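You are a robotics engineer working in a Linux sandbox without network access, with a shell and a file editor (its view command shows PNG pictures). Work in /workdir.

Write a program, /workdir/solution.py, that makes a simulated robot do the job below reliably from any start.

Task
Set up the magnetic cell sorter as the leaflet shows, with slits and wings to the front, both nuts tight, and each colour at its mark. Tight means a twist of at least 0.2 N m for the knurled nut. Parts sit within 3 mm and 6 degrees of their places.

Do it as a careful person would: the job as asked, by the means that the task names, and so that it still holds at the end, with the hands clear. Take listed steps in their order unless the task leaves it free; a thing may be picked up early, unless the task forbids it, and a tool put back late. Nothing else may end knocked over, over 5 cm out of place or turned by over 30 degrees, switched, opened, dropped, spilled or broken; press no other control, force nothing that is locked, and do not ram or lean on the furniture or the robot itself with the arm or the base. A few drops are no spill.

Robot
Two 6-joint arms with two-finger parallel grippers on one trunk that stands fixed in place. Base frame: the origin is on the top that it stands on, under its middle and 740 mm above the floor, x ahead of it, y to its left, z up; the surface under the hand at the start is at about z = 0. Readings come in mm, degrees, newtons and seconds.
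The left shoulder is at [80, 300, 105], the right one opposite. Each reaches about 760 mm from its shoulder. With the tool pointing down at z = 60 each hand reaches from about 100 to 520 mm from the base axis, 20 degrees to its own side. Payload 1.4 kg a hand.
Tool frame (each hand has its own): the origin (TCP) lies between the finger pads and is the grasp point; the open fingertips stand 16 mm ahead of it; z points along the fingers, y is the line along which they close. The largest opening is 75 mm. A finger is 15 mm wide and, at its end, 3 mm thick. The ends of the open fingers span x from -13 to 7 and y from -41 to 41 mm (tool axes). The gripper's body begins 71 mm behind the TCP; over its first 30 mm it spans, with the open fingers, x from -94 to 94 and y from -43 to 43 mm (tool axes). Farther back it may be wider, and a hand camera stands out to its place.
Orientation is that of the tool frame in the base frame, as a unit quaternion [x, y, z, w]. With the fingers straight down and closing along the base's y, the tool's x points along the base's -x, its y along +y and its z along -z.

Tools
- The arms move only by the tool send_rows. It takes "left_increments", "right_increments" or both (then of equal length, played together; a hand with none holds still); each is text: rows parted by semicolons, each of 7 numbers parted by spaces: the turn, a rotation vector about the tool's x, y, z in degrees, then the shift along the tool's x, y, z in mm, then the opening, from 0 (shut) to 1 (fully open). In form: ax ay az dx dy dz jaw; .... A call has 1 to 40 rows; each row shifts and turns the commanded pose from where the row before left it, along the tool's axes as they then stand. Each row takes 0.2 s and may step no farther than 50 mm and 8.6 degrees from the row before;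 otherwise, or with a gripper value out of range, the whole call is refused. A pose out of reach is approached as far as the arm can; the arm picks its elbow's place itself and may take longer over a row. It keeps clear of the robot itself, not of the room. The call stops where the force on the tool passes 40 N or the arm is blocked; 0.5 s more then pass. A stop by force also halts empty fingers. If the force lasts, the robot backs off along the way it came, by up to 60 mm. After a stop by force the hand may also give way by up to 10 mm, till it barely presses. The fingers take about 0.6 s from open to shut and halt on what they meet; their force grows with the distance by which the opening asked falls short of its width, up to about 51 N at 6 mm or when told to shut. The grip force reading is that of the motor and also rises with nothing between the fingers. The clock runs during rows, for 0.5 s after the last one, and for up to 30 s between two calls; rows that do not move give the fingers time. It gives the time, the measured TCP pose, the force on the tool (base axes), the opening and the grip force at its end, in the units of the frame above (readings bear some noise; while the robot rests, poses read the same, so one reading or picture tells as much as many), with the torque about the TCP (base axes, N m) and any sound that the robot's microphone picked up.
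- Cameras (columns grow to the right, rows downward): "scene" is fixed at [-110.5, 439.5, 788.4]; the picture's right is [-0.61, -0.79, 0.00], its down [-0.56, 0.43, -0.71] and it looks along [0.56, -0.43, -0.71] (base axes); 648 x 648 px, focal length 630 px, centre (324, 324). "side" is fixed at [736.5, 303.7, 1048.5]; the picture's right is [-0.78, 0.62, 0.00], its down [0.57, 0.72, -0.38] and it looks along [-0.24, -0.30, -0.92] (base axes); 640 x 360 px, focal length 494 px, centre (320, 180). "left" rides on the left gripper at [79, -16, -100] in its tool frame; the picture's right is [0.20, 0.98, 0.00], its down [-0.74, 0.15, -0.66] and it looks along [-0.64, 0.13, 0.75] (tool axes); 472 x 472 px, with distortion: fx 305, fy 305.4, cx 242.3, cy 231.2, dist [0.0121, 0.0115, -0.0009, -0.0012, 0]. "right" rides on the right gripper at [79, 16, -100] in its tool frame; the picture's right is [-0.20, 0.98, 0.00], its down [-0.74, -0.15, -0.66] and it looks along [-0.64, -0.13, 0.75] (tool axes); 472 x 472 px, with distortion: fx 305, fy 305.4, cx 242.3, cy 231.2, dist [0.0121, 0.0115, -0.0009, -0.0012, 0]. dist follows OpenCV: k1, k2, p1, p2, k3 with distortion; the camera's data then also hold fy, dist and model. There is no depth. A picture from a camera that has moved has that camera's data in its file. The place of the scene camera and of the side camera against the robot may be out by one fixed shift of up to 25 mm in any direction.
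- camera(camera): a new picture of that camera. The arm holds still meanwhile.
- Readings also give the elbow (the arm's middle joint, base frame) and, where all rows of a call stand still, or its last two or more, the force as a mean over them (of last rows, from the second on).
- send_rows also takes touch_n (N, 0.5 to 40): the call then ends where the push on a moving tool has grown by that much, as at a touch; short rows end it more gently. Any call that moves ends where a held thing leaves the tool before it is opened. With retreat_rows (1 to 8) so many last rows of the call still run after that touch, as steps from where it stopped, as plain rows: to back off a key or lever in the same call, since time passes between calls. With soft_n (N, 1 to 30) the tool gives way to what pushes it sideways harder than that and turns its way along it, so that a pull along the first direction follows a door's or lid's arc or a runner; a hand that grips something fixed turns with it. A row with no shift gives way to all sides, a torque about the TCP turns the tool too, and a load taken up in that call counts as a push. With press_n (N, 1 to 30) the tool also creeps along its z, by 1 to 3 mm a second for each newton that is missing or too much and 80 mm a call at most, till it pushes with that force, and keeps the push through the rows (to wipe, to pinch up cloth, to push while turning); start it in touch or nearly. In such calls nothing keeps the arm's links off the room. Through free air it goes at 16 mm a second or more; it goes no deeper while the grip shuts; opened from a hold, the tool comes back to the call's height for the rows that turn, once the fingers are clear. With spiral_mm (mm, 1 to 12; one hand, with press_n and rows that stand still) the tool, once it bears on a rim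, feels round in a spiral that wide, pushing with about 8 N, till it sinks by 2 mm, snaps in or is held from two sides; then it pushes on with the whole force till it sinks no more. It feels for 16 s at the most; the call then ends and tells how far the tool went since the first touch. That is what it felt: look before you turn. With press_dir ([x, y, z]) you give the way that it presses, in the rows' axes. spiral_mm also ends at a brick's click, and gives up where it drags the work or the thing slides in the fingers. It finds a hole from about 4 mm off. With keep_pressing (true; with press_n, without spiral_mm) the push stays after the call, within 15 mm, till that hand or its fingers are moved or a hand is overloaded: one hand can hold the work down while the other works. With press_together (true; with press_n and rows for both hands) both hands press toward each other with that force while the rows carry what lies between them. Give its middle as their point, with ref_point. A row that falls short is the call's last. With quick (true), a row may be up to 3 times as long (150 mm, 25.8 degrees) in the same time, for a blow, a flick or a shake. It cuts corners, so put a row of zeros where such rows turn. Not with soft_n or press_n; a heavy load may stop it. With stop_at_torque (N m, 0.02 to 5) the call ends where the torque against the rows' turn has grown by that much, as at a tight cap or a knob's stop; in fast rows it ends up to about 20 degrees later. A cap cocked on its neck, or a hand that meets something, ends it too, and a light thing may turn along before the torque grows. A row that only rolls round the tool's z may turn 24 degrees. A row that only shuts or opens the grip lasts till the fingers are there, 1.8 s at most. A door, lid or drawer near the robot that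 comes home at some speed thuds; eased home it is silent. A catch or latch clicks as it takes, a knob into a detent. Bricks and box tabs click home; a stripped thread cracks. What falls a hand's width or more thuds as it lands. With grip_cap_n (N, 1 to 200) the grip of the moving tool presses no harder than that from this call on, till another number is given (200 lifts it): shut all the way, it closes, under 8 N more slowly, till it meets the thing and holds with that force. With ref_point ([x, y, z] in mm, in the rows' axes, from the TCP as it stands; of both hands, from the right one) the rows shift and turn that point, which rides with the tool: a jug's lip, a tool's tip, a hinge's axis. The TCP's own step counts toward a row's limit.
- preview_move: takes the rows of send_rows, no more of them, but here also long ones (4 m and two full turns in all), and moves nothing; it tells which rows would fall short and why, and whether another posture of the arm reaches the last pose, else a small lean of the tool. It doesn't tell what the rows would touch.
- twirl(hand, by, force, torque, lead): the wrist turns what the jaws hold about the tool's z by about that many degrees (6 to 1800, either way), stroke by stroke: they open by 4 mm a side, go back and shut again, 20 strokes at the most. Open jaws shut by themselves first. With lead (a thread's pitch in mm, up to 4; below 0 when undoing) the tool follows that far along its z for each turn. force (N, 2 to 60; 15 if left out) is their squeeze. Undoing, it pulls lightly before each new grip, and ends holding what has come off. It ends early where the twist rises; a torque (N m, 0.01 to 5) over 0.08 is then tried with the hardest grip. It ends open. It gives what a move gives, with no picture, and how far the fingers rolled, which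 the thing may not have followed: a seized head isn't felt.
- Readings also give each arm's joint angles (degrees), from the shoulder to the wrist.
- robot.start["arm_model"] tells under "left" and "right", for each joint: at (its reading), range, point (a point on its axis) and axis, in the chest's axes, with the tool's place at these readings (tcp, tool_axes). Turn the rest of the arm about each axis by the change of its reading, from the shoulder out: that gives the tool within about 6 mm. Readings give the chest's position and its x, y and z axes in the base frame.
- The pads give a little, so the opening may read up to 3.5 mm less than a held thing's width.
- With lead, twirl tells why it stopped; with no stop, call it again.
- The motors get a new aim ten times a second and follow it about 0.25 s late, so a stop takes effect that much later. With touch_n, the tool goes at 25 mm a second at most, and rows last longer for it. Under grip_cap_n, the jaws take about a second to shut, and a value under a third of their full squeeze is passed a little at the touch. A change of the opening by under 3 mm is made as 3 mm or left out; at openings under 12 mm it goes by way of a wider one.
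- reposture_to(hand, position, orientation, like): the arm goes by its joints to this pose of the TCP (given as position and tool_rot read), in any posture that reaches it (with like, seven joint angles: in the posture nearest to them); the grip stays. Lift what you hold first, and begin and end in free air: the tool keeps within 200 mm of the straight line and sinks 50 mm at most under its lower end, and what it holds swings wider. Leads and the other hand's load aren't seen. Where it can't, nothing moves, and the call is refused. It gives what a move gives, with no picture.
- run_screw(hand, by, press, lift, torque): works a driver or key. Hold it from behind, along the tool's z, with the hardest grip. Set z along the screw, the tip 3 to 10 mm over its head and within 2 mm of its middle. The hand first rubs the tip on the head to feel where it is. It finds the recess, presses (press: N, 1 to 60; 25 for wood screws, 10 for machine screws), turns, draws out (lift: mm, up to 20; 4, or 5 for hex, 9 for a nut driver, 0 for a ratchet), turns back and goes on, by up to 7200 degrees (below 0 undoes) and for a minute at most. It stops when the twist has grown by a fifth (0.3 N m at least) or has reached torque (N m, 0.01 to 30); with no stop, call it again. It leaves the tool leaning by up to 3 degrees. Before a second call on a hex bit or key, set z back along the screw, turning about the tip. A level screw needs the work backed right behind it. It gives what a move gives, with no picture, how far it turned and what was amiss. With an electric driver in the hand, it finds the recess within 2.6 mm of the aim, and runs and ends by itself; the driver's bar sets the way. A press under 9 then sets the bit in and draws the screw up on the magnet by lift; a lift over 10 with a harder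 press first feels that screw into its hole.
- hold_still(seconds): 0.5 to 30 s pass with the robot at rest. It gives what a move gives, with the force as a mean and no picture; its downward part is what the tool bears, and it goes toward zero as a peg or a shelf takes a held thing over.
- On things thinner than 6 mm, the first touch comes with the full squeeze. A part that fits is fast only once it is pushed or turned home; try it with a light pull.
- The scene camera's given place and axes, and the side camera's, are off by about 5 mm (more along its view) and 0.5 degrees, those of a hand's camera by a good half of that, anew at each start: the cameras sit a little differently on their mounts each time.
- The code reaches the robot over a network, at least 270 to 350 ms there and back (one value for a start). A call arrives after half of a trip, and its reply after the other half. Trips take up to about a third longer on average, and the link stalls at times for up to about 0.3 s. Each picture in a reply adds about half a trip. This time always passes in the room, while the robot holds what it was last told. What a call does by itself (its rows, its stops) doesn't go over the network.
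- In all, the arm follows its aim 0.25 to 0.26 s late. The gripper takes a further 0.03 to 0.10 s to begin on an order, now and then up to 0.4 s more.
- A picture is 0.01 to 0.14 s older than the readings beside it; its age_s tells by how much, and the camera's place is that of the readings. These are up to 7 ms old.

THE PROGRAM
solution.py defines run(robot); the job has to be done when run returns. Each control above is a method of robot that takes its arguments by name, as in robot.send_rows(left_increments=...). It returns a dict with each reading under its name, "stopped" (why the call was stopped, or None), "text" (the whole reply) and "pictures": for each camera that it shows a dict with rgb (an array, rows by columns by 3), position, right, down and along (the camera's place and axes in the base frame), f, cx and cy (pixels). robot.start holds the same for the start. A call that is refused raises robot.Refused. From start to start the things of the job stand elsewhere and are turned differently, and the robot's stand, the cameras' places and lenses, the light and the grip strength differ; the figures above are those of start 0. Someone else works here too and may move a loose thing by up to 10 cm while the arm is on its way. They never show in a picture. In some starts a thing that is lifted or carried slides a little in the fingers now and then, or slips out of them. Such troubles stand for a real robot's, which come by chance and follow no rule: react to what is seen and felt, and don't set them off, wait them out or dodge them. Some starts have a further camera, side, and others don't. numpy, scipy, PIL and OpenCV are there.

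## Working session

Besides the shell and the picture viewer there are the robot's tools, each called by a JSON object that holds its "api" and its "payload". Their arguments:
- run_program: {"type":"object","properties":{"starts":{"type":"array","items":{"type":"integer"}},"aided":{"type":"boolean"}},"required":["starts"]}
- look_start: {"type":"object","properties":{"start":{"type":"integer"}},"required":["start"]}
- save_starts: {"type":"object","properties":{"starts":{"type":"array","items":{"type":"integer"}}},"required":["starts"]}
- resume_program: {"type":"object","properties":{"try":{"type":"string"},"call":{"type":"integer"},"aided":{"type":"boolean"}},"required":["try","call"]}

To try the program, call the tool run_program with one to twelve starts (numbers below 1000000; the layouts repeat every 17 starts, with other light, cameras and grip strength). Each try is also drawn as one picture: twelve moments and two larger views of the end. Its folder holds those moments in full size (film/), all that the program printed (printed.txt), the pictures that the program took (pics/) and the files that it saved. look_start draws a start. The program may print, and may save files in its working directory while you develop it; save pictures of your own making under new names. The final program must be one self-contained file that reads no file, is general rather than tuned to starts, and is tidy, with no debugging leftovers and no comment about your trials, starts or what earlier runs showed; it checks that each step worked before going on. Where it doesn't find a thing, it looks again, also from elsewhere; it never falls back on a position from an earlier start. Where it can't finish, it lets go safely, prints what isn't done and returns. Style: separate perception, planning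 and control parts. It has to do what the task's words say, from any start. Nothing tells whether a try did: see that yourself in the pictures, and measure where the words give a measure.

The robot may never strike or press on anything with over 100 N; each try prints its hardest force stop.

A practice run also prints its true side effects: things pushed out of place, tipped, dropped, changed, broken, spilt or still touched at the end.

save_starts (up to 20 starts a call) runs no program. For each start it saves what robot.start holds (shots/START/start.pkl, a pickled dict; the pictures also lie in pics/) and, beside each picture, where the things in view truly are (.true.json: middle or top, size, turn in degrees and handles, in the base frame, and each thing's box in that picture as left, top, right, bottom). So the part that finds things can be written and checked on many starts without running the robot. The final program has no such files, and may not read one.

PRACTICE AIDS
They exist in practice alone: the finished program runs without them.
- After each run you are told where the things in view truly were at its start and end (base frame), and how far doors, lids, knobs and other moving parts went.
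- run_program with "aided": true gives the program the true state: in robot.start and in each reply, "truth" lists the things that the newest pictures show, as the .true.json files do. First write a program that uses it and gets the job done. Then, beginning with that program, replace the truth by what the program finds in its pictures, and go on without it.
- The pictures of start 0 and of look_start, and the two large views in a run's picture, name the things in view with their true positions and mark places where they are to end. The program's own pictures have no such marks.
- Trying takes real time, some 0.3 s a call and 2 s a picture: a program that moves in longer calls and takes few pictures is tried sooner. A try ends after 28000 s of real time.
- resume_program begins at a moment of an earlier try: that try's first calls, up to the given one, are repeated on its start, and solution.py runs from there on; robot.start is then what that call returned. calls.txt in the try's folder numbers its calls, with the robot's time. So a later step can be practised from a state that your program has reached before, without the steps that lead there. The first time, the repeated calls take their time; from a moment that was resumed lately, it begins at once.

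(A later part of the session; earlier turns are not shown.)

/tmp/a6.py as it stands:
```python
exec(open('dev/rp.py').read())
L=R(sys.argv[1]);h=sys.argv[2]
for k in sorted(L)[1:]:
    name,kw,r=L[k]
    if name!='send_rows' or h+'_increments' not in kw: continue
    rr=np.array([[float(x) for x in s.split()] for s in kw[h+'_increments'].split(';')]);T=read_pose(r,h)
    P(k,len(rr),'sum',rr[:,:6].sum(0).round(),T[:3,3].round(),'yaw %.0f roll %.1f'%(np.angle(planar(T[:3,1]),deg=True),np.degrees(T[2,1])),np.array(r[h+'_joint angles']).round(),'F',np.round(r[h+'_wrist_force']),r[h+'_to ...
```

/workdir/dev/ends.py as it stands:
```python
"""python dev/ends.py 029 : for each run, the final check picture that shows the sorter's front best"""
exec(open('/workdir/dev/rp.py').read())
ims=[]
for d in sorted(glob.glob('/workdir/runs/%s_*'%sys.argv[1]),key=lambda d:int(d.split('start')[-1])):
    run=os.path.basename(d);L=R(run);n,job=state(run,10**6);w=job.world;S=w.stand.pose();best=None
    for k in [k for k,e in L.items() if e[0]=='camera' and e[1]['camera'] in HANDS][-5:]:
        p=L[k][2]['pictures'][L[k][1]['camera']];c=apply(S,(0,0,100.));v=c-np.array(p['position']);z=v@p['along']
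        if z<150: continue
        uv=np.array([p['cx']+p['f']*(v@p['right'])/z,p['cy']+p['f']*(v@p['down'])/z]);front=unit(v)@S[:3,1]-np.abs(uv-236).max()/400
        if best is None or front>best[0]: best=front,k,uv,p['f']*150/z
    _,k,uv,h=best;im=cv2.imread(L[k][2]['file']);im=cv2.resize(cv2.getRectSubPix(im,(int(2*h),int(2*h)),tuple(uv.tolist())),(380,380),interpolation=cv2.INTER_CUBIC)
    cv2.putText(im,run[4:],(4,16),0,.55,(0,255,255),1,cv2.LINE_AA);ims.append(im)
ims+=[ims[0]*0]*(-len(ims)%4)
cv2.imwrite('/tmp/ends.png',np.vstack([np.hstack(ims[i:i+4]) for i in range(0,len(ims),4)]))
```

{"api": "run_program", "payload": {"starts": [92,93,94,95,96,97,98,102,103,104,106,108]}}

```text
start 92: the program ran to its end; ended at 1866 s after 968 calls; force stops 0; side effects: none; picture: runs/034_start92/film.png
truly, at the start (base frame, mm): sorter stand middle [520.0, -20.0, 77.0], turned -174.0 degrees; collecting rack middle [730.0, 97.0, 18.0], turned -113.0 degrees; magnet bar middle [531.0, 189.0, 15.0], turned -79.0 degrees; collecting tube middle [259.0, 100.0, 42.0], turned 165.0 degrees; separation column middle [351.0, 18.0, 52.0], turned -179.0 degrees; cell strainer middle [119.0, 18.0, 14.0], turned 178.0 degrees; collecting tube middle [344.0, 76.0, 42.0], turned 165.0 degrees; separation column middle [307.0, 18.0, 52.0], turned -179.0 degrees; cell strainer middle [330.0, -176.0, 14.0], turned 46.0 degrees; collecting tube middle [217.0, 111.0, 42.0], turned 165.0 degrees; separation column middle [263.0, 18.0, 52.0], turned -179.0 degrees; cell strainer middle [399.0, -193.0, 14.0], turned -167.0 degrees; collecting tube middle [302.0, 88.0, 42.0], turned 165.0 degrees; separation column middle [219.0, 17.0, 52.0], turned -179.0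 degrees; cell strainer middle [350.0, -118.0, 14.0], turned -12.0 degrees; knurled nut middle [779.0, -65.0, 8.0], turned 92.0 degrees
truly, at the end (base frame, mm): sorter stand middle [407.0, 168.0, 77.0], turned 124.0 degrees; collecting rack middle [409.0, 170.0, 31.0], turned 124.0 degrees; magnet bar middle [407.0, 167.0, 127.0], turned 124.0 degrees; collecting tube middle [443.0, 121.0, 56.0], turned -132.0 degrees; separation column middle [381.0, 222.0, 144.0], turned 123.0 degrees; cell strainer middle [443.0, 119.0, 193.0], turned -134.0 degrees; collecting tube middle [421.0, 154.0, 56.0], turned 154.0 degrees; separation column middle [448.0, 123.0, 144.0], turned 124.0 degrees; cell strainer middle [421.0, 152.0, 193.0], turned 80.0 degrees; collecting tube middle [399.0, 187.0, 56.0], turned -147.0 degrees; separation column middle [426.0, 156.0, 144.0], turned 124.0 degrees; cell strainer middle [399.0, 186.0, 193.0], turned -119.0 degrees; collecting tube middle [376.0, 220.0, 56.0], turned 155.0 degrees; separation column middle [403.0, 189.0, 144.0], turned 124.0 degrees; cell strainer middle [377.0, 220.0, 193.0], turned 67.0 degrees; knurled nut middle [344.0, 243.0, 150.0], turned -31.0 degrees
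[119] Trouble: out of reach.
[968] The sorter is set up.
calls 968 time 1866 cpu 101

start 93: the program ran to its end; ended at 1938 s after 1063 calls; force stops 0; side effects: none; picture: runs/034_start93/film.png
truly, at the start (base frame, mm): sorter stand middle [469.0, -7.0, 77.0], turned 22.0 degrees; collecting rack middle [694.0, 74.0, 18.0], turned -44.0 degrees; magnet bar middle [514.0, 261.0, 15.0], turned -29.0 degrees; collecting tube middle [203.0, 100.0, 42.0], turned -180.0 degrees; separation column middle [279.0, -1.0, 52.0], turned -176.0 degrees; cell strainer middle [471.0, -165.0, 14.0], turned 66.0 degrees; collecting tube middle [291.0, 100.0, 42.0], turned -180.0 degrees; separation column middle [235.0, -4.0, 52.0], turned -176.0 degrees; cell strainer middle [89.0, -161.0, 14.0], turned -45.0 degrees; collecting tube middle [159.0, 100.0, 42.0], turned -180.0 degrees; separation column middle [192.0, -7.0, 52.0], turned -176.0 degrees; cell strainer middle [267.0, 269.0, 14.0], turned -94.0 degrees; collecting tube middle [247.0, 100.0, 42.0], turned -180.0 degrees; separation column middle [148.0, -10.0, 52.0], turned -176.0 degrees; cell strainer middle [186.0, 49.0, 14.0], turned 104.0 degrees; knurled nut middle [763.0, -39.0, 8.0], turned -179.0 degrees
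truly, at the end (base frame, mm): sorter stand middle [430.0, 159.0, 77.0], turned 150.0 degrees; collecting rack middle [430.0, 161.0, 31.0], turned -30.0 degrees; magnet bar middle [429.0, 159.0, 127.0], turned 150.0 degrees; collecting tube middle [482.0, 130.0, 56.0], turned 135.0 degrees; separation column middle [451.0, 156.0, 144.0], turned 150.0 degrees; cell strainer middle [483.0, 131.0, 193.0], turned 96.0 degrees; collecting tube middle [447.0, 151.0, 56.0], turned 165.0 degrees; separation column middle [486.0, 136.0, 144.0], turned 151.0 degrees; cell strainer middle [449.0, 151.0, 193.0], turned 75.0 degrees; collecting tube middle [413.0, 171.0, 56.0], turned -60.0 degrees; separation column middle [417.0, 177.0, 144.0], turned 150.0 degrees; cell strainer middle [415.0, 172.0, 193.0], turned -34.0 degrees; collecting tube middle [378.0, 191.0, 56.0], turned -150.0 degrees; separation column middle [382.0, 196.0, 144.0], turned 150.0 degrees; cell strainer middle [380.0, 191.0, 193.0], turned 175.0 degrees; knurled nut middle [340.0, 199.0, 150.0], turned -151.0 degrees
[345] Trouble: stopped in row 7 (left hand): the held thing left the tool; the commanded pose is now the measured one.
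[1063] The sorter is set up.
calls 1063 time 1938 cpu 101

start 94: the program ran to its end; ended at 1490 s after 813 calls; force stops 0; side effects: none; picture: runs/034_start94/film.png
truly, at the start (base frame, mm): sorter stand middle [357.0, 96.0, 77.0], turned 90.0 degrees; collecting rack middle [519.0, 222.0, 18.0], turned -30.0 degrees; magnet bar middle [679.0, 47.0, 15.0], turned 176.0 degrees; collecting tube middle [136.0, 148.0, 42.0], turned -160.0 degrees; separation column middle [228.0, 2.0, 52.0], turned 177.0 degrees; cell strainer middle [85.0, -142.0, 14.0], turned 119.0 degrees; collecting tube middle [218.0, 178.0, 42.0], turned -160.0 degrees; separation column middle [184.0, 4.0, 52.0], turned 177.0 degrees; cell strainer middle [323.0, -223.0, 14.0], turned 81.0 degrees; collecting tube middle [94.0, 133.0, 42.0], turned -160.0 degrees; separation column middle [140.0, 7.0, 52.0], turned 177.0 degrees; cell strainer middle [533.0, 112.0, 14.0], turned 1.0 degrees; collecting tube middle [177.0, 163.0, 42.0], turned -160.0 degrees; separation column middle [96.0, 9.0, 52.0], turned 177.0 degrees; cell strainer middle [388.0, -115.0, 14.0], turned 19.0 degrees; knurled nut middle [671.0, -41.0, 8.0], turned 4.0 degrees
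truly, at the end (base frame, mm): sorter stand middle [395.0, 0.0, 77.0], turned 147.0 degrees; collecting rack middle [397.0, 2.0, 31.0], turned -34.0 degrees; magnet bar middle [395.0, -1.0, 127.0], turned 146.0 degrees; collecting tube middle [447.0, -31.0, 56.0], turned 25.0 degrees; separation column middle [383.0, 18.0, 144.0], turned 147.0 degrees; cell strainer middle [447.0, -31.0, 193.0], turned -125.0 degrees; collecting tube middle [414.0, -9.0, 56.0], turned 149.0 degrees; separation column middle [417.0, -5.0, 144.0], turned 148.0 degrees; cell strainer middle [414.0, -9.0, 193.0], turned 108.0 degrees; collecting tube middle [381.0, 13.0, 56.0], turned 104.0 degrees; separation column middle [450.0, -26.0, 144.0], turned 147.0 degrees; cell strainer middle [381.0, 13.0, 193.0], turned -17.0 degrees; collecting tube middle [348.0, 36.0, 56.0], turned -152.0 degrees; separation column middle [350.0, 40.0, 144.0], turned 147.0 degrees; cell strainer middle [347.0, 36.0, 193.0], turned 35.0 degrees; knurled nut middle [308.0, 45.0, 150.0], turned 58.0 degrees
[813] The sorter is set up.
calls 813 time 1490 cpu 51

start 95: the program ran to its end; ended at 3275 s after 1487 calls; force stops 0; side effects: so nut0 on the floor; picture: runs/034_start95/film.png
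truly, at the start (base frame, mm): sorter stand middle [717.0, 105.0, 77.0], turned 111.0 degrees; collecting rack middle [470.0, -14.0, 18.0], turned 2.0 degrees; magnet bar middle [640.0, -144.0, 15.0], turned -179.0 degrees; collecting tube middle [212.0, 130.0, 42.0], turned 160.0 degrees; separation column middle [261.0, 23.0, 52.0], turned 180.0 degrees; cell strainer middle [500.0, 168.0, 14.0], turned -172.0 degrees; collecting tube middle [295.0, 100.0, 42.0], turned 160.0 degrees; separation column middle [217.0, 24.0, 52.0], turned 180.0 degrees; cell strainer middle [169.0, 253.0, 14.0], turned 35.0 degrees; collecting tube middle [171.0, 145.0, 42.0], turned 160.0 degrees; separation column middle [173.0, 24.0, 52.0], turned 180.0 degrees; cell strainer middle [384.0, 211.0, 14.0], turned 146.0 degrees; collecting tube middle [253.0, 115.0, 42.0], turned 160.0 degrees; separation column middle [129.0, 24.0, 52.0], turned 180.0 degrees; cell strainer middle [100.0, -144.0, 14.0], turned -54.0 degrees; knurled nut middle [733.0, -79.0, 8.0], turned -150.0 degrees
truly, at the end (base frame, mm): sorter stand middle [425.0, 196.0, 77.0], turned 163.0 degrees; collecting rack middle [426.0, 199.0, 31.0], turned -17.0 degrees; magnet bar middle [426.0, 196.0, 127.0], turned 162.0 degrees; collecting tube middle [483.0, 181.0, 56.0], turned -101.0 degrees; separation column middle [261.0, 23.0, 52.0], turned 180.0 degrees; cell strainer middle [209.0, -201.0, 14.0], turned 113.0 degrees; collecting tube middle [446.0, 192.0, 56.0], turned 178.0 degrees; separation column middle [217.0, 24.0, 52.0], turned 180.0 degrees; cell strainer middle [169.0, 253.0, 14.0], turned 35.0 degrees; collecting tube middle [408.0, 204.0, 56.0], turned -92.0 degrees; separation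 column middle [173.0, 24.0, 52.0], turned 180.0 degrees; cell strainer middle [388.0, -112.0, 14.0], turned 116.0 degrees; collecting tube middle [369.0, 216.0, 56.0], turned -138.0 degrees; separation column middle [129.0, 24.0, 52.0], turned 180.0 degrees; cell strainer middle [100.0, -144.0, 14.0], turned -54.0 degrees; knurled nut middle [516.0, 157.0, 150.0], turned -146.0 degrees
[138] Trouble: the hand has met something on its way to the grip.
[546] Trouble: the nut is not where it was expected.
[637] The nut does not show.
[639] Trouble: the nut is not where it was expected.
[729] The nut does not show.
[731] Trouble: the nut is not where it was expected.
[820] The nut does not show.
[822] Trouble: the nut is not where it was expected.
[912] The nut does not show.
[915] Trouble: the nut is not where it was expected.
[1004] The nut does not show.
[1007] Trouble: the nut is not where it was expected.
[1099] The nut does not show.
[1101] Trouble: the nut is not where it was expected.
[1194] The nut does not show.
[1196] Trouble: the nut is not where it was expected.
[1289] The nut does not show.
[1291] Trouble: the nut is not where it was expected.
[1385] The nut does not show.
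[1387] Trouble: the nut is not where it was expected.
[1483] The nut does not show.
[1485] Giving up: the nut is not where it was expected.
[1487] Not done: nut 2, column 1, column 2, column 3, column 4, strainer 1, strainer 2, strainer 3, strainer 4.
calls 1487 time 3274 cpu 433

start 96: the program ran to its end; ended at 1733 s after 921 calls; force stops 0; side effects: none; picture: runs/034_start96/film.png
truly, at the start (base frame, mm): sorter stand middle [470.0, -23.0, 77.0], turned -180.0 degrees; collecting rack middle [729.0, 70.0, 18.0], turned -69.0 degrees; magnet bar middle [479.0, 209.0, 15.0], turned -68.0 degrees; collecting tube middle [276.0, 187.0, 42.0], turned -174.0 degrees; separation column middle [238.0, 30.0, 52.0], turned -164.0 degrees; cell strainer middle [538.0, -124.0, 14.0], turned -167.0 degrees; collecting tube middle [363.0, 196.0, 42.0], turned -174.0 degrees; separation column middle [196.0, 17.0, 52.0], turned -164.0 degrees; cell strainer middle [359.0, 75.0, 14.0], turned 98.0 degrees; collecting tube middle [232.0, 182.0, 42.0], turned -174.0 degrees; separation column middle [154.0, 5.0, 52.0], turned -164.0 degrees; cell strainer middle [586.0, -128.0, 14.0], turned 138.0 degrees; collecting tube middle [320.0, 191.0, 42.0], turned -174.0 degrees; separation column middle [112.0, -7.0, 52.0], turned -164.0 degrees; cell strainer middle [286.0, -262.0, 14.0], turned -127.0 degrees; knurled nut middle [724.0, -113.0, 8.0], turned -121.0 degrees
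truly, at the end (base frame, mm): sorter stand middle [446.0, 48.0, 77.0], turned -119.0 degrees; collecting rack middle [444.0, 49.0, 31.0], turned 61.0 degrees; magnet bar middle [447.0, 48.0, 127.0], turned -119.0 degrees; collecting tube middle [473.0, 102.0, 56.0], turned -98.0 degrees; separation column middle [430.0, 35.0, 144.0], turned -119.0 degrees; cell strainer middle [474.0, 102.0, 193.0], turned -150.0 degrees; collecting tube middle [453.0, 66.0, 56.0], turned 165.0 degrees; separation column middle [450.0, 70.0, 144.0], turned -119.0 degrees; cell strainer middle [455.0, 67.0, 193.0], turned 84.0 degrees; collecting tube middle [435.0, 32.0, 56.0], turned 168.0 degrees; separation column middle [469.0, 105.0, 144.0], turned -119.0 degrees; cell strainer middle [436.0, 32.0, 193.0], turned -160.0 degrees; collecting tube middle [415.0, -3.0, 56.0], turned 92.0 degrees; separation column middle [410.0, 0.0, 144.0], turned -120.0 degrees; cell strainer middle [415.0, -3.0, 193.0], turned -96.0 degrees; knurled nut middle [503.0, 129.0, 150.0], turned -83.0 degrees
[172] Trouble: the rack is not where it was expected.
[298] Trouble: stopped in row 5 (right hand): the held thing left the tool; the commanded pose is now the measured one.
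[921] The sorter is set up.
calls 921 time 1733 cpu 90

start 97: the program ran to its end; ended at 1968 s after 1106 calls; force stops 0; side effects: none; picture: runs/034_start97/film.png
truly, at the start (base frame, mm): sorter stand middle [555.0, 165.0, 77.0], turned 137.0 degrees; collecting rack middle [675.0, -157.0, 18.0], turned 177.0 degrees; magnet bar middle [695.0, -13.0, 15.0], turned 177.0 degrees; collecting tube middle [290.0, 195.0, 42.0], turned 168.0 degrees; separation column middle [259.0, 19.0, 52.0], turned 175.0 degrees; cell strainer middle [358.0, -107.0, 14.0], turned 172.0 degrees; collecting tube middle [376.0, 176.0, 42.0], turned 168.0 degrees; separation column middle [215.0, 22.0, 52.0], turned 175.0 degrees; cell strainer middle [478.0, -86.0, 14.0], turned -94.0 degrees; collecting tube middle [247.0, 204.0, 42.0], turned 168.0 degrees; separation column middle [172.0, 26.0, 52.0], turned 175.0 degrees; cell strainer middle [426.0, 14.0, 14.0], turned -101.0 degrees; collecting tube middle [333.0, 185.0, 42.0], turned 168.0 degrees; separation column middle [128.0, 29.0, 52.0], turned 175.0 degrees; cell strainer middle [397.0, -156.0, 14.0], turned -40.0 degrees; knurled nut middle [742.0, -81.0, 8.0], turned 160.0 degrees
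truly, at the end (base frame, mm): sorter stand middle [429.0, 68.0, 77.0], turned -117.0 degrees; collecting rack middle [428.0, 70.0, 31.0], turned -117.0 degrees; magnet bar middle [430.0, 68.0, 127.0], turned -118.0 degrees; collecting tube middle [456.0, 123.0, 56.0], turned 167.0 degrees; separation column middle [414.0, 54.0, 144.0], turned -118.0 degrees; cell strainer middle [455.0, 122.0, 193.0], turned -171.0 degrees; collecting tube middle [437.0, 88.0, 56.0], turned 171.0 degrees; separation column middle [394.0, 19.0, 144.0], turned -118.0 degrees; cell strainer middle [436.0, 88.0, 193.0], turned -77.0 degrees; collecting tube middle [419.0, 51.0, 56.0], turned 165.0 degrees; separation column middle [450.0, 125.0, 144.0], turned -118.0 degrees; cell strainer middle [418.0, 51.0, 193.0], turned -129.0 degrees; collecting tube middle [401.0, 16.0, 56.0], turned 93.0 degrees; separation column middle [431.0, 90.0, 144.0], turned -118.0 degrees; cell strainer middle [398.0, 16.0, 193.0], turned -23.0 degrees; knurled nut middle [394.0, -24.0, 150.0], turned -164.0 degrees
[357] Trouble: the blue tube does not go into its seat.
[358] Putting the blue tube back.
[968] Trouble: no column can be brought to its seat.
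[977] Trouble: no column can be brought to its seat.
[985] Trouble: no column can be brought to its seat.
[1106] The sorter is set up.
calls 1106 time 1968 cpu 94

start 98: the program ran to its end; ended at 1486 s after 759 calls; force stops 0; side effects: none; picture: runs/034_start98/film.png
truly, at the start (base frame, mm): sorter stand middle [359.0, -177.0, 77.0], turned -7.0 degrees; collecting rack middle [102.0, -144.0, 18.0], turned -22.0 degrees; magnet bar middle [163.0, 85.0, 15.0], turned -150.0 degrees; collecting tube middle [201.0, -493.0, 42.0], turned -68.0 degrees; separation column middle [296.0, -354.0, 52.0], turned -96.0 degrees; cell strainer middle [415.0, -322.0, 14.0], turned -68.0 degrees; collecting tube middle [168.0, -411.0, 42.0], turned -68.0 degrees; separation column middle [291.0, -397.0, 52.0], turned -96.0 degrees; cell strainer middle [80.0, -584.0, 14.0], turned 86.0 degrees; collecting tube middle [217.0, -534.0, 42.0], turned -68.0 degrees; separation column middle [287.0, -441.0, 52.0], turned -96.0 degrees; cell strainer middle [519.0, -317.0, 14.0], turned 61.0 degrees; collecting tube middle [184.0, -452.0, 42.0], turned -68.0 degrees; separation column middle [282.0, -485.0, 52.0], turned -96.0 degrees; cell strainer middle [457.0, -472.0, 14.0], turned 73.0 degrees; knurled nut middle [360.0, 65.0, 8.0], turned -89.0 degrees
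truly, at the end (base frame, mm): sorter stand middle [359.0, -177.0, 77.0], turned -7.0 degrees; collecting rack middle [359.0, -180.0, 31.0], turned -7.0 degrees; magnet bar middle [359.0, -176.0, 127.0], turned -7.0 degrees; collecting tube middle [299.0, -173.0, 56.0], turned -7.0 degrees; separation column middle [299.0, -176.0, 144.0], turned -6.0 degrees; cell strainer middle [300.0, -171.0, 193.0], turned -29.0 degrees; collecting tube middle [338.0, -178.0, 56.0], turned -80.0 degrees; separation column middle [338.0, -182.0, 144.0], turned -6.0 degrees; cell strainer middle [339.0, -177.0, 193.0], turned -159.0 degrees; collecting tube middle [379.0, -182.0, 56.0], turned 24.0 degrees; separation column middle [418.0, -190.0, 144.0], turned -7.0 degrees; cell strainer middle [379.0, -180.0, 193.0], turned 86.0 degrees; collecting tube middle [418.0, -187.0, 56.0], turned -66.0 degrees; separation column middle [378.0, -186.0, 144.0], turned -7.0 degrees; cell strainer middle [419.0, -185.0, 193.0], turned 141.0 degrees; knurled nut middle [458.0, -177.0, 150.0], turned -107.0 degrees
[192] Trouble: the bar is not where it was expected.
[759] The sorter is set up.
calls 759 time 1486 cpu 51

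start 102: the program ran to its end; ended at 1691 s after 879 calls; force stops 0; side effects: none; picture: runs/034_start102/film.png
truly, at the start (base frame, mm): sorter stand middle [425.0, 128.0, 77.0], turned -73.0 degrees; collecting rack middle [677.0, 92.0, 18.0], turned -120.0 degrees; magnet bar middle [551.0, -29.0, 15.0], turned 91.0 degrees; collecting tube middle [166.0, 109.0, 42.0], turned 172.0 degrees; separation column middle [242.0, 34.0, 52.0], turned -163.0 degrees; cell strainer middle [262.0, 232.0, 14.0], turned -66.0 degrees; collecting tube middle [253.0, 96.0, 42.0], turned 172.0 degrees; separation column middle [200.0, 21.0, 52.0], turned -163.0 degrees; cell strainer middle [442.0, -107.0, 14.0], turned -176.0 degrees; collecting tube middle [122.0, 115.0, 42.0], turned 172.0 degrees; separation column middle [158.0, 9.0, 52.0], turned -163.0 degrees; cell strainer middle [334.0, -90.0, 14.0], turned -155.0 degrees; collecting tube middle [209.0, 102.0, 42.0], turned 172.0 degrees; separation column middle [116.0, -4.0, 52.0], turned -163.0 degrees; cell strainer middle [65.0, -173.0, 11.0], turned 142.0 degrees; knurled nut middle [701.0, -124.0, 8.0], turned -166.0 degrees
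truly, at the end (base frame, mm): sorter stand middle [382.0, 59.0, 77.0], turned -100.0 degrees; collecting rack middle [380.0, 60.0, 31.0], turned -100.0 degrees; magnet bar middle [383.0, 59.0, 127.0], turned -101.0 degrees; collecting tube middle [391.0, 119.0, 56.0], turned 117.0 degrees; separation column middle [363.0, 1.0, 144.0], turned -101.0 degrees; cell strainer middle [390.0, 119.0, 193.0], turned -137.0 degrees; collecting tube middle [384.0, 80.0, 56.0], turned -177.0 degrees; separation column middle [371.0, 41.0, 144.0], turned -100.0 degrees; cell strainer middle [383.0, 79.0, 193.0], turned -111.0 degrees; collecting tube middle [376.0, 41.0, 56.0], turned 155.0 degrees; separation column middle [378.0, 80.0, 144.0], turned -100.0 degrees; cell strainer middle [376.0, 41.0, 193.0], turned -166.0 degrees; separation column middle [385.0, 119.0, 144.0], turned -101.0 degrees; cell strainer middle [368.0, 0.0, 193.0], turned -63.0 degrees; knurled nut middle [410.0, 154.0, 150.0], turned -112.0 degrees; knurled nut middle [375.0, -39.0, 150.0], turned -166.0 degrees
[713] Trouble: no strainer can be brought to its seat.
[744] Trouble: no strainer can be brought to its seat.
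[756] Trouble: the orange strainer is not where it was expected.
[783] Trouble: no strainer can be brought to its seat.
[810] Trouble: no strainer can be brought to its seat.
[823] Trouble: the yellow strainer is not where it was expected.
[879] The sorter is set up.
calls 879 time 1691 cpu 80

start 103: the program ran to its end; ended at 1659 s after 906 calls; force stops 0; side effects: none; picture: runs/034_start103/film.png
truly, at the start (base frame, mm): sorter stand middle [443.0, -132.0, 77.0], turned -109.0 degrees; collecting rack middle [567.0, 125.0, 18.0], turned 97.0 degrees; magnet bar middle [728.0, 93.0, 15.0], turned -148.0 degrees; collecting tube middle [254.0, 142.0, 42.0], turned -178.0 degrees; separation column middle [307.0, 47.0, 52.0], turned -173.0 degrees; cell strainer middle [270.0, -222.0, 14.0], turned 14.0 degrees; collecting tube middle [341.0, 145.0, 42.0], turned -178.0 degrees; separation column middle [264.0, 41.0, 52.0], turned -173.0 degrees; cell strainer middle [206.0, -153.0, 14.0], turned -179.0 degrees; collecting tube middle [210.0, 140.0, 42.0], turned -178.0 degrees; separation column middle [220.0, 36.0, 52.0], turned -173.0 degrees; cell strainer middle [401.0, 119.0, 14.0], turned 152.0 degrees; collecting tube middle [298.0, 144.0, 42.0], turned -178.0 degrees; separation column middle [176.0, 31.0, 52.0], turned -173.0 degrees; cell strainer middle [187.0, -27.0, 11.0], turned 8.0 degrees; knurled nut middle [712.0, -92.0, 8.0], turned 161.0 degrees
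truly, at the end (base frame, mm): sorter stand middle [413.0, -121.0, 77.0], turned -125.0 degrees; collecting rack middle [410.0, -120.0, 31.0], turned 55.0 degrees; magnet bar middle [413.0, -122.0, 127.0], turned -125.0 degrees; collecting tube middle [445.0, -71.0, 56.0], turned -155.0 degrees; separation column middle [417.0, -100.0, 144.0], turned -125.0 degrees; cell strainer middle [445.0, -72.0, 193.0], turned 9.0 degrees; collecting tube middle [421.0, -104.0, 56.0], turned 131.0 degrees; separation column middle [441.0, -69.0, 144.0], turned -126.0 degrees; cell strainer middle [422.0, -104.0, 193.0], turned 87.0 degrees; collecting tube middle [399.0, -136.0, 56.0], turned 175.0 degrees; separation column middle [394.0, -133.0, 144.0], turned -125.0 degrees; cell strainer middle [399.0, -136.0, 193.0], turned 164.0 degrees; collecting tube middle [376.0, -170.0, 56.0], turned 168.0 degrees; separation column middle [371.0, -167.0, 144.0], turned -125.0 degrees; cell strainer middle [375.0, -170.0, 193.0], turned -170.0 degrees; knurled nut middle [477.0, -47.0, 150.0], turned -170.0 degrees
[906] The sorter is set up.
calls 906 time 1658 cpu 55

start 104: the program ran to its end; ended at 1842 s after 982 calls; force stops 0; side effects: none; picture: runs/034_start104/film.png
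truly, at the start (base frame, mm): sorter stand middle [502.0, -35.0, 77.0], turned -179.0 degrees; collecting rack middle [543.0, 123.0, 18.0], turned -146.0 degrees; magnet bar middle [761.0, 150.0, 15.0], turned -89.0 degrees; collecting tube middle [304.0, 101.0, 42.0], turned 166.0 degrees; separation column middle [312.0, -5.0, 52.0], turned 177.0 degrees; cell strainer middle [169.0, 97.0, 14.0], turned -30.0 degrees; collecting tube middle [390.0, 80.0, 42.0], turned 166.0 degrees; separation column middle [268.0, -3.0, 52.0], turned 177.0 degrees; cell strainer middle [112.0, 91.0, 14.0], turned 105.0 degrees; collecting tube middle [261.0, 111.0, 42.0], turned 166.0 degrees; separation column middle [225.0, -1.0, 52.0], turned 177.0 degrees; cell strainer middle [262.0, 207.0, 14.0], turned 102.0 degrees; collecting tube middle [347.0, 90.0, 42.0], turned 166.0 degrees; separation column middle [181.0, 2.0, 52.0], turned 177.0 degrees; cell strainer middle [548.0, -153.0, 14.0], turned 95.0 degrees; knurled nut middle [659.0, -99.0, 8.0], turned 165.0 degrees
truly, at the end (base frame, mm): sorter stand middle [387.0, -238.0, 77.0], turned -165.0 degrees; collecting rack middle [386.0, -236.0, 31.0], turned 16.0 degrees; magnet bar middle [387.0, -238.0, 127.0], turned -165.0 degrees; collecting tube middle [444.0, -219.0, 56.0], turned 72.0 degrees; separation column middle [404.0, -225.0, 144.0], turned -167.0 degrees; cell strainer middle [445.0, -219.0, 193.0], turned -90.0 degrees; collecting tube middle [406.0, -230.0, 56.0], turned 91.0 degrees; separation column middle [443.0, -214.0, 144.0], turned -165.0 degrees; cell strainer middle [405.0, -231.0, 193.0], turned 15.0 degrees; collecting tube middle [367.0, -241.0, 56.0], turned 151.0 degrees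; separation column middle [366.0, -235.0, 144.0], turned -164.0 degrees; cell strainer middle [368.0, -240.0, 193.0], turned 42.0 degrees; collecting tube middle [328.0, -252.0, 56.0], turned 134.0 degrees; separation column middle [327.0, -245.0, 144.0], turned -165.0 degrees; cell strainer middle [328.0, -250.0, 193.0], turned 113.0 degrees; knurled nut middle [295.0, -274.0, 150.0], turned -157.0 degrees
[418] Trouble: the nut is not where it was expected.
[982] The sorter is set up.
calls 982 time 1842 cpu 92

start 106: the program ran to its end; ended at 2029 s after 1068 calls; force stops 0; side effects: none; picture: runs/034_start106/film.png
truly, at the start (base frame, mm): sorter stand middle [494.0, -195.0, 77.0], turned 104.0 degrees; collecting rack middle [563.0, 10.0, 18.0], turned -154.0 degrees; magnet bar middle [777.0, 50.0, 15.0], turned -121.0 degrees; collecting tube middle [222.0, 90.0, 42.0], turned -177.0 degrees; separation column middle [321.0, 25.0, 52.0], turned -176.0 degrees; cell strainer middle [283.0, 275.0, 14.0], turned -173.0 degrees; collecting tube middle [310.0, 96.0, 42.0], turned -177.0 degrees; separation column middle [277.0, 22.0, 52.0], turned -176.0 degrees; cell strainer middle [214.0, -228.0, 14.0], turned -81.0 degrees; collecting tube middle [178.0, 88.0, 42.0], turned -177.0 degrees; separation column middle [233.0, 19.0, 52.0], turned -176.0 degrees; cell strainer middle [287.0, -164.0, 14.0], turned 80.0 degrees; collecting tube middle [266.0, 93.0, 42.0], turned -177.0 degrees; separation column middle [189.0, 16.0, 52.0], turned -176.0 degrees; cell strainer middle [440.0, 177.0, 14.0], turned -149.0 degrees; knurled nut middle [781.0, -91.0, 8.0], turned -66.0 degrees
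truly, at the end (base frame, mm): sorter stand middle [405.0, -315.0, 77.0], turned 177.0 degrees; collecting rack middle [406.0, -313.0, 31.0], turned 177.0 degrees; magnet bar middle [405.0, -316.0, 127.0], turned 177.0 degrees; collecting tube middle [466.0, -316.0, 56.0], turned 89.0 degrees; separation column middle [385.0, -306.0, 144.0], turned 177.0 degrees; cell strainer middle [466.0, -315.0, 193.0], turned 140.0 degrees; collecting tube middle [426.0, -314.0, 56.0], turned 72.0 degrees; separation column middle [466.0, -310.0, 144.0], turned 177.0 degrees; cell strainer middle [425.0, -313.0, 193.0], turned -24.0 degrees; collecting tube middle [386.0, -312.0, 56.0], turned 105.0 degrees; separation column middle [425.0, -308.0, 144.0], turned 176.0 degrees; cell strainer middle [385.0, -312.0, 193.0], turned 47.0 degrees; collecting tube middle [346.0, -310.0, 56.0], turned 119.0 degrees; separation column middle [346.0, -304.0, 144.0], turned 177.0 degrees; cell strainer middle [346.0, -309.0, 193.0], turned 164.0 degrees; knurled nut middle [307.0, -320.0, 150.0], turned -52.0 degrees
[978] Trouble: the green strainer is not where it was expected.
[1068] The sorter is set up.
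calls 1068 time 2029 cpu 85

start 108: the program ran to its end; ended at 1756 s after 922 calls; force stops 0; side effects: none; picture: runs/034_start108/film.png
truly, at the start (base frame, mm): sorter stand middle [429.0, -162.0, 77.0], turned -101.0 degrees; collecting rack middle [589.0, 159.0, 18.0], turned -73.0 degrees; magnet bar middle [642.0, -14.0, 15.0], turned -179.0 degrees; collecting tube middle [182.0, 98.0, 42.0], turned 176.0 degrees; separation column middle [277.0, 22.0, 52.0], turned 176.0 degrees; cell strainer middle [445.0, 144.0, 14.0], turned 178.0 degrees; collecting tube middle [270.0, 92.0, 42.0], turned 176.0 degrees; separation column middle [234.0, 25.0, 52.0], turned 176.0 degrees; cell strainer middle [315.0, 270.0, 14.0], turned -172.0 degrees; collecting tube middle [138.0, 101.0, 42.0], turned 176.0 degrees; separation column middle [190.0, 28.0, 52.0], turned 176.0 degrees; cell strainer middle [398.0, 164.0, 14.0], turned 99.0 degrees; collecting tube middle [226.0, 95.0, 42.0], turned 176.0 degrees; separation column middle [146.0, 32.0, 52.0], turned 176.0 degrees; cell strainer middle [401.0, 114.0, 14.0], turned 60.0 degrees; knurled nut middle [762.0, -93.0, 8.0], turned 172.0 degrees
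truly, at the end (base frame, mm): sorter stand middle [381.0, -270.0, 77.0], turned -161.0 degrees; collecting rack middle [380.0, -267.0, 31.0], turned 20.0 degrees; magnet bar middle [381.0, -271.0, 127.0], turned -161.0 degrees; collecting tube middle [437.0, -247.0, 56.0], turned 95.0 degrees; separation column middle [397.0, -256.0, 144.0], turned -160.0 degrees; cell strainer middle [437.0, -247.0, 193.0], turned 123.0 degrees; collecting tube middle [400.0, -260.0, 56.0], turned 94.0 degrees; separation column middle [435.0, -242.0, 144.0], turned -161.0 degrees; cell strainer middle [399.0, -260.0, 193.0], turned 132.0 degrees; collecting tube middle [362.0, -274.0, 56.0], turned 94.0 degrees; separation column middle [359.0, -269.0, 144.0], turned -160.0 degrees; cell strainer middle [361.0, -274.0, 193.0], turned 43.0 degrees; collecting tube middle [324.0, -288.0, 56.0], turned 128.0 degrees; separation column middle [321.0, -282.0, 144.0], turned -161.0 degrees; cell strainer middle [323.0, -287.0, 193.0], turned -11.0 degrees; knurled nut middle [292.0, -313.0, 150.0], turned 164.0 degrees
[922] The sorter is set up.
calls 922 time 1756 cpu 54
```

```bash
cd /workdir; python dev/ends.py 034; grep -v "  look \|unsettled" runs/034_start95/log.txt | awk '{n=substr($1,2)+0; if(n<=640) print}' | grep -n "nut\|Trouble\|tow\|STOP\|survey\|aside" | cut -c1-170 | head -60
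```

```text
1:[32 63s] survey: unknown [] stand  rack  bar  lying []
2:[32 63s] >> Setting the green strainer aside.
6:[51 110s] >> Drawing the nut nearer.
7:[51 110s]  rake right nut tip tilt 52 (722 -81) 0 -> (682 -89) 0
9:[74 153s]  locate nut True (734 -69 -0) yaw -0 up 1.00 
10:[74 153s] >> Drawing the nut nearer.
11:[74 153s]  rake right nut tip tilt 52 (734 -69) -0 -> (694 -75) -0
13:[94 190s]  locate nut True (689 -78 -0) yaw 0 up 1.00 
14:[94 190s] >> Setting the blue strainer aside.
19:[109 223s]  tow left (98+10.4j) (707 104) 111 -> (608 100) 156
25:[128 261s]  tow right (98+10.4j) (612 92) 152 -> (409 176) 151
27:[138 285s] >> Trouble: the hand has met something on its way to the grip.
30:[147 301s]  tow left (98+10.4j) (614 95) 152 -> (410 178) 152
63:[326 607s] >> Laying the nut down for another grip.
64:[326 607s]  grasp right nut (618 -64 8) tilt 40 grip (-6 -3 18) q (22 51 65 26 85 -6)
66:[337 627s]  lay nut (440 40) yaw 15
67:[346 639s] >> Taking the nut.
68:[346 639s]  grasp left nut (442 42 8) tilt 30 grip (-4 4 19) q (34 27 99 25 92 4)
70:[369 682s] >> Tightening the nut.
89:[515 978s] >> Taking the nut.
90:[515 978s]  grasp right nut (689 -78 8) tilt 47 grip (-7 -2 17) q (21 63 47 25 94 4)
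92:[546 1037s] >> Trouble: the nut is not where it was expected.
93:[637 1252s]  locate nut False (321 215 149) yaw 163 up 1.00 
94:[637 1252s] >> The nut does not show.
95:[637 1252s] >> Tightening the nut.
96:[639 1261s] >> Trouble: the nut is not where it was expected.
```

View /tmp/ends.png

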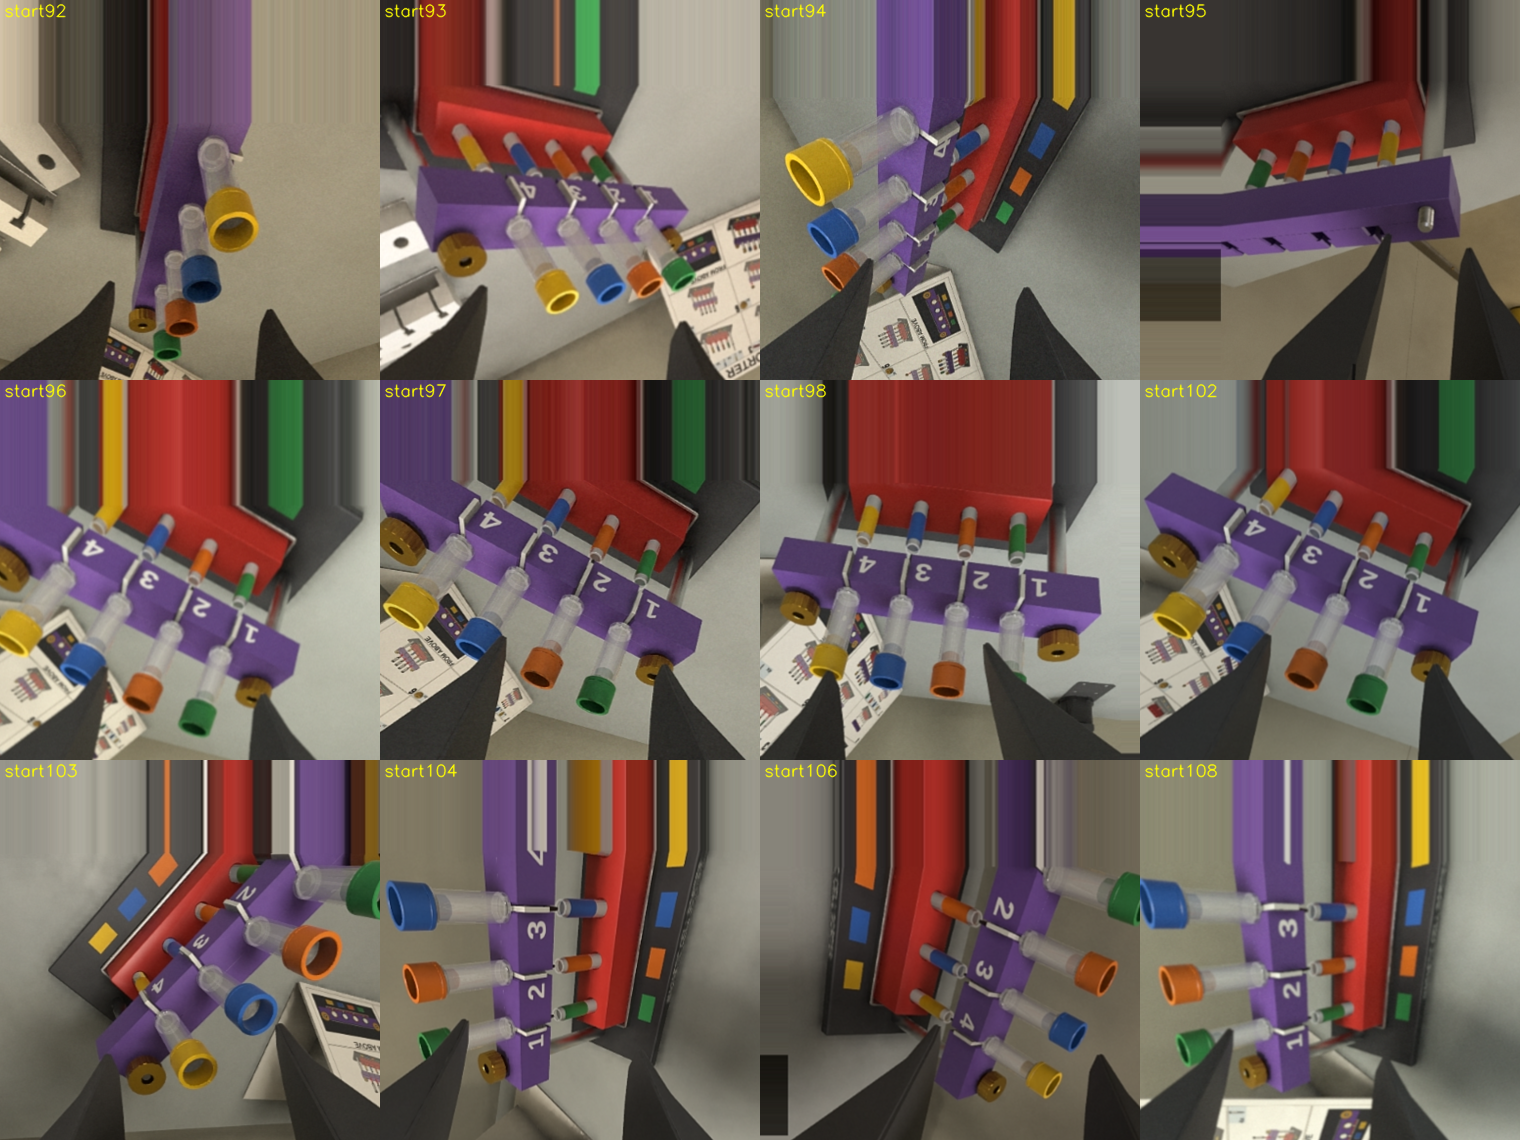

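```bash
cd /workdir && dev/lg.sh 034_start95 515 552 200; sed -n '/^class Tightener/,$p' src/o_handle.py; OMP_NUM_THREADS=1 python /tmp/a6.py 034_start95 right | awk '$1>524 && $1<548' | cut -c1-190
```

```text
[515 978s] >> Taking the nut.
[515 978s]  grasp right nut (689 -78 8) tilt 47 grip (-7 -2 17) q (21 63 47 25 94 4)
[518 986s]   look right seen 2 missed [] | nut True  stand None  (688.3 -78.6 -0.0)
[523 993s]   shut 25.5
[527 1002s]   look right seen 4 missed [] | nut True  stand None  (10.0 0.5 15.9)
[541 1024s]   look right seen 8 missed ['nut'] | nut False  stand True  (98.0 10.4 148.7)
[543 1028s]   look right seen 8 missed ['nut'] | nut False  stand True  (98.0 10.4 148.7)
[546 1037s]   look left seen 3 missed ['bar', 'nut'] | nut False  stand True  (98.0 10.4 148.7)
[546 1037s] >> Trouble: the nut is not where it was expected.
[549 1040s]   look scene seen 16 missed ['nut'] | nut False  stand True  (98.0 10.4 148.7)
[550 1040s]   look side seen 14 missed [] | nut None  stand True  (98.0 10.4 148.7)
class Tightener:
    """Starts the nuts on their posts, runs them down stroke by stroke and tightens them."""

    PITCH, HOME, TORQUE, LEAST_TORQUE = 1.25, POST_SHOULDER + BAR_TOP, 0.55, 0.36

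    def __init__(self, handler):
        self.handler, self.scout, self.mover = handler, handler.scout, handler.mover
        self.drive, self.world = handler.drive, handler.world

    def swing(self, hand, place, grip, first, last, pace=Driver.FAST):
        headings = np.linspace(first, last, 2 + int(abs(last - first) / 11.0))[1:]
        self.mover.line(hand, turned_about(place, grip, headings), pace)

    def start(self, hand, nut, seat):
        """Set the held nut on its post and turn it, under a light push, till it has sunk onto the thread.

        Gives a view of it there, or None.
        """
        world, drive, arm = self.world, self.drive, self.world.arms[hand]
        top = apply(world.stand.pose(), seat[:3, 3])
        first, last = longest_stroke(arm, top, inv(nut.local), Room(world, [world.bar]))
        if first == last:
            return None
        turned = inv(world.stand.pose()) @ turned_about(top, inv(nut.local), first) @ nut.local
        for place in self.handler.aims(hand, nut, world.stand, turned, rise_for("nut")):
            grip, point, top = inv(nut.local), nut.local[:3, 3], place[:3, 3]
            over = turned_about(top + (POST_TOP + 3.0 - NUT_START) * UP, grip, first)
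            self.mover.line(hand, [over])
            drive.settle(hand, over, point, 0.5, 1.2, 1.0, 8)
            self.mover.line(hand, [turned_about(top - UP, grip, first)], 3.0)
            carrying, drive.force[hand] = drive.force[hand], (-2.0 * UP, point)
            for ends in ((first, last), (last, first), (first, last)):
                self.swing(hand, top - UP, grip, *ends, 30.0)
                if ends[1] == last and nut.pose()[2, 3] < top[2] + 2.1:
                    return self.handler.release(hand, nut, world.stand, seat, (0.2, 0.2, 1.0, 0.5, 0.5, 0.1))
            drive.force[hand] = carrying
        self.mover.line(hand, [shifted(arm.pose(), rise_for("nut") * UP)])
        return None

    def torque(self, hand):
        return self.drive.reply[hand + "_torque"][2]

    def wrench(self, hand, place, grip, first, last):
        """Turn in small steps till the twist is high enough; gives whether it has become so."""
        torques, heading = [0.0], first
        while heading > last + 3.0:
            heading = max(heading - (7.0 if torques[-1] > 0.18 else 16.0), last)
            self.mover.line(hand, [turned_about(place, grip, heading)], 20.0)
            torques.append(self.torque(hand))
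            if np.mean(torques[-2:]) > self.TORQUE or (len(torques) > 6 and min(torques[-6:]) > self.LEAST_TORQUE):
                return True
        return False

    def tighten(self, nut, seat):
        """Run a started nut down and tighten it."""
        world, drive, width = self.world, self.drive, HANDLING["nut"].width
        hand, grip, first, last = best_stroke(world, nut)
        point, heights, tight = inv(grip)[:3, 3], [], False
        per_turn = int(np.ceil(360.0 / max(first - last, 10.0)))
        drive.opening[hand] = width + 12.0
        stroke = turned_about(nut.pose()[:3, 3], grip, np.linspace(first, last, 5))
        self.mover.approach(hand, [shifted(stroke[0], rise_for("nut") * UP), *stroke])
        self.handler.expect(hand, nut)
        while not tight and len(heights) < 10 * per_turn:
            place = apply(world.stand.pose(), (*seat[:2, 3], max(nut.local[2, 3], self.HOME)))
            if heights:
                self.swing(hand, place, grip, last, first)
            else:
                self.mover.line(hand, [turned_about(place, grip, first)])
            drive.settle(hand, turned_about(place, grip, first), point, 1.0, 1.2, 2.0, 4)
            heights.append(nut.local[2, 3])
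            snug = heights[-1] < self.HOME + 0.5 or (len(heights) > per_turn and heights[-1 - per_turn] - heights[-1] < 0.35)
            self.handler.shut(hand, width, 200.0 if snug else 20.0)
            drive.force[hand] = -(1.5 if heights[-1] > NUT_START - 1.5 else 0.0) * UP, point
            if snug:
                tight = self.wrench(hand, place, grip, first, last)
            else:
                self.swing(hand, place - 0.4 * UP, grip, first, last)
            self.handler.unload(hand)
            drive.jaws(hand, width + 12.0)
            nut.loosen((0, 0, 0.6, 0, 0, 0))
            self.scout.look(hand)
        self.mover.check(hand, self.mover.withdraw(hand, [nut]))
        if not tight or nut.local[2, 3] > self.HOME + 2.5:
            raise Trouble("the nut does not run down")
525 9 sum [ -0.  -1.   0. -35.   1. -26.] [689. -68.  81.] yaw 106 roll 1.0 [21. 60.  0. 41. 25. 93.  4.] F [-3. -1. -2.] [0.03, -0.02, -0.02] 25.5  
526 19 sum [ -65.   -3.  -43. -130.  487.  -87.] [313. 227. 210.] yaw -177 roll -1.6 [ 59.  43.   0.  38.  50.  64. -23.] F [4. 5. 3.] [-0.08, 0.04, -0.06] 25.2  
528 8 sum [ 0. -0.  1. 12. -5.  7.] [316. 228. 198.] yaw -177 roll -1.6 [ 58.  42.   0.  44.  45.  63. -23.] F [3. 6. 2.] [-0.05, 0.05, -0.02] 25.2  
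529 3 sum [ 2.  1. -0.  1. -2. -3.] [317. 226. 200.] yaw -178 roll -2.1 [ 58.  42.   0.  44.  46.  64. -23.] F [2. 4. 1.] [0.02, 0.0, 0.03] 25.2  
530 3 sum [-1.  0.  1.  5.  1.  9.] [316. 226. 198.] yaw -178 roll -1.9 [ 58.  42.   0.  44.  45.  64. -23.] F [-2. -4. -2.] [0.03, -0.04, 0.03] 25.2  
531 3 sum [ 0. -0. -1. -6.  2. -8.] [316. 226. 200.] yaw -177 roll -2.3 [ 58.  42.   0.  44.  46.  64. -23.] F [4. 6. 1.] [-0.02, 0.01, -0.01] 25.2  
532 3 sum [-1.  1.  1.  8.  0.  7.] [316. 225. 198.] yaw -177 roll -2.1 [ 58.  41.   0.  44.  46.  64. -24.] F [ 0. -1.  0.] [0.05, -0.01, 0.02] 25.2  
533 3 sum [ 0. -0. -1. -1. -2.  1.] [316. 225. 198.] yaw -177 roll -2.4 [ 58.  41.   0.  44.  46.  64. -24.] F [-1. -0. -1.] [-0.04, 0.02, -0.02] 25.2  
534 3 sum [-0. -0.  1.  0.  1.  0.] [315. 226. 199.] yaw -177 roll -2.2 [ 59.  41.   0.  44.  46.  64. -24.] F [2. 1. 1.] [-0.03, 0.01, 0.0] 25.2  
535 6 sum [-0. -2.  0.  1. -0. -2.] [316. 226. 196.] yaw -177 roll -2.0 [ 58.  40.   0.  48.  42.  64. -23.] F [4. 8. 4.] [-0.13, -0.01, -0.04] 25.2  
536 13 sum [40.  7. 40. 40. 17. 17.] [306. 226. 192.] yaw 128 roll 5.2 [ 69.  39.   0.  49.  43. 112.  25.] F [-1. -2.  2.] [0.04, 0.02, 0.08] 25.2  
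537 1 sum [ -2.  -5.   2. -26.   5. -16.] [306. 225. 193.] yaw 127 roll 4.9 [ 69.  39.   0.  49.  44. 112.  24.] F [ -3. -11.  -5.] [0.12, -0.04, -0.02] 25.2  
538 1 sum [0. 0. 0. 0. 0. 0.] [306. 224. 193.] yaw 127 roll 4.9 [ 69.  39.   0.  49.  44. 112.  24.] F [1. 2. 1.] [0.0, -0.03, -0.01] 36.4  
539 11 sum [  1.   1.  -0. -21.   3. -46.] [288. 210. 242.] yaw 127 roll 4.8 [ 71.  40.   0.  35.  58. 113.  26.] F [-0. -4. -2.] [0.02, -0.02, 0.05] 36.4  
542 9 sum [-13.  14.  39. -23. -46.  19.] [334. 192. 216.] yaw 104 roll 35.9 [55. 36.  0. 50. 50. 82. 54.] F [-0.  0. -1.] [-0.01, -0.07, -0.01] 75.1  
544 21 sum [  36.  -43.  -26. -247. -313. -423.] [ 318. -298.  476.] yaw 90 roll 0.7 [-0. -9.  0. 39. 82. 89.  0.] F [0. 1. 3.] [0.04, 0.03, -0.02] 75.1  
```

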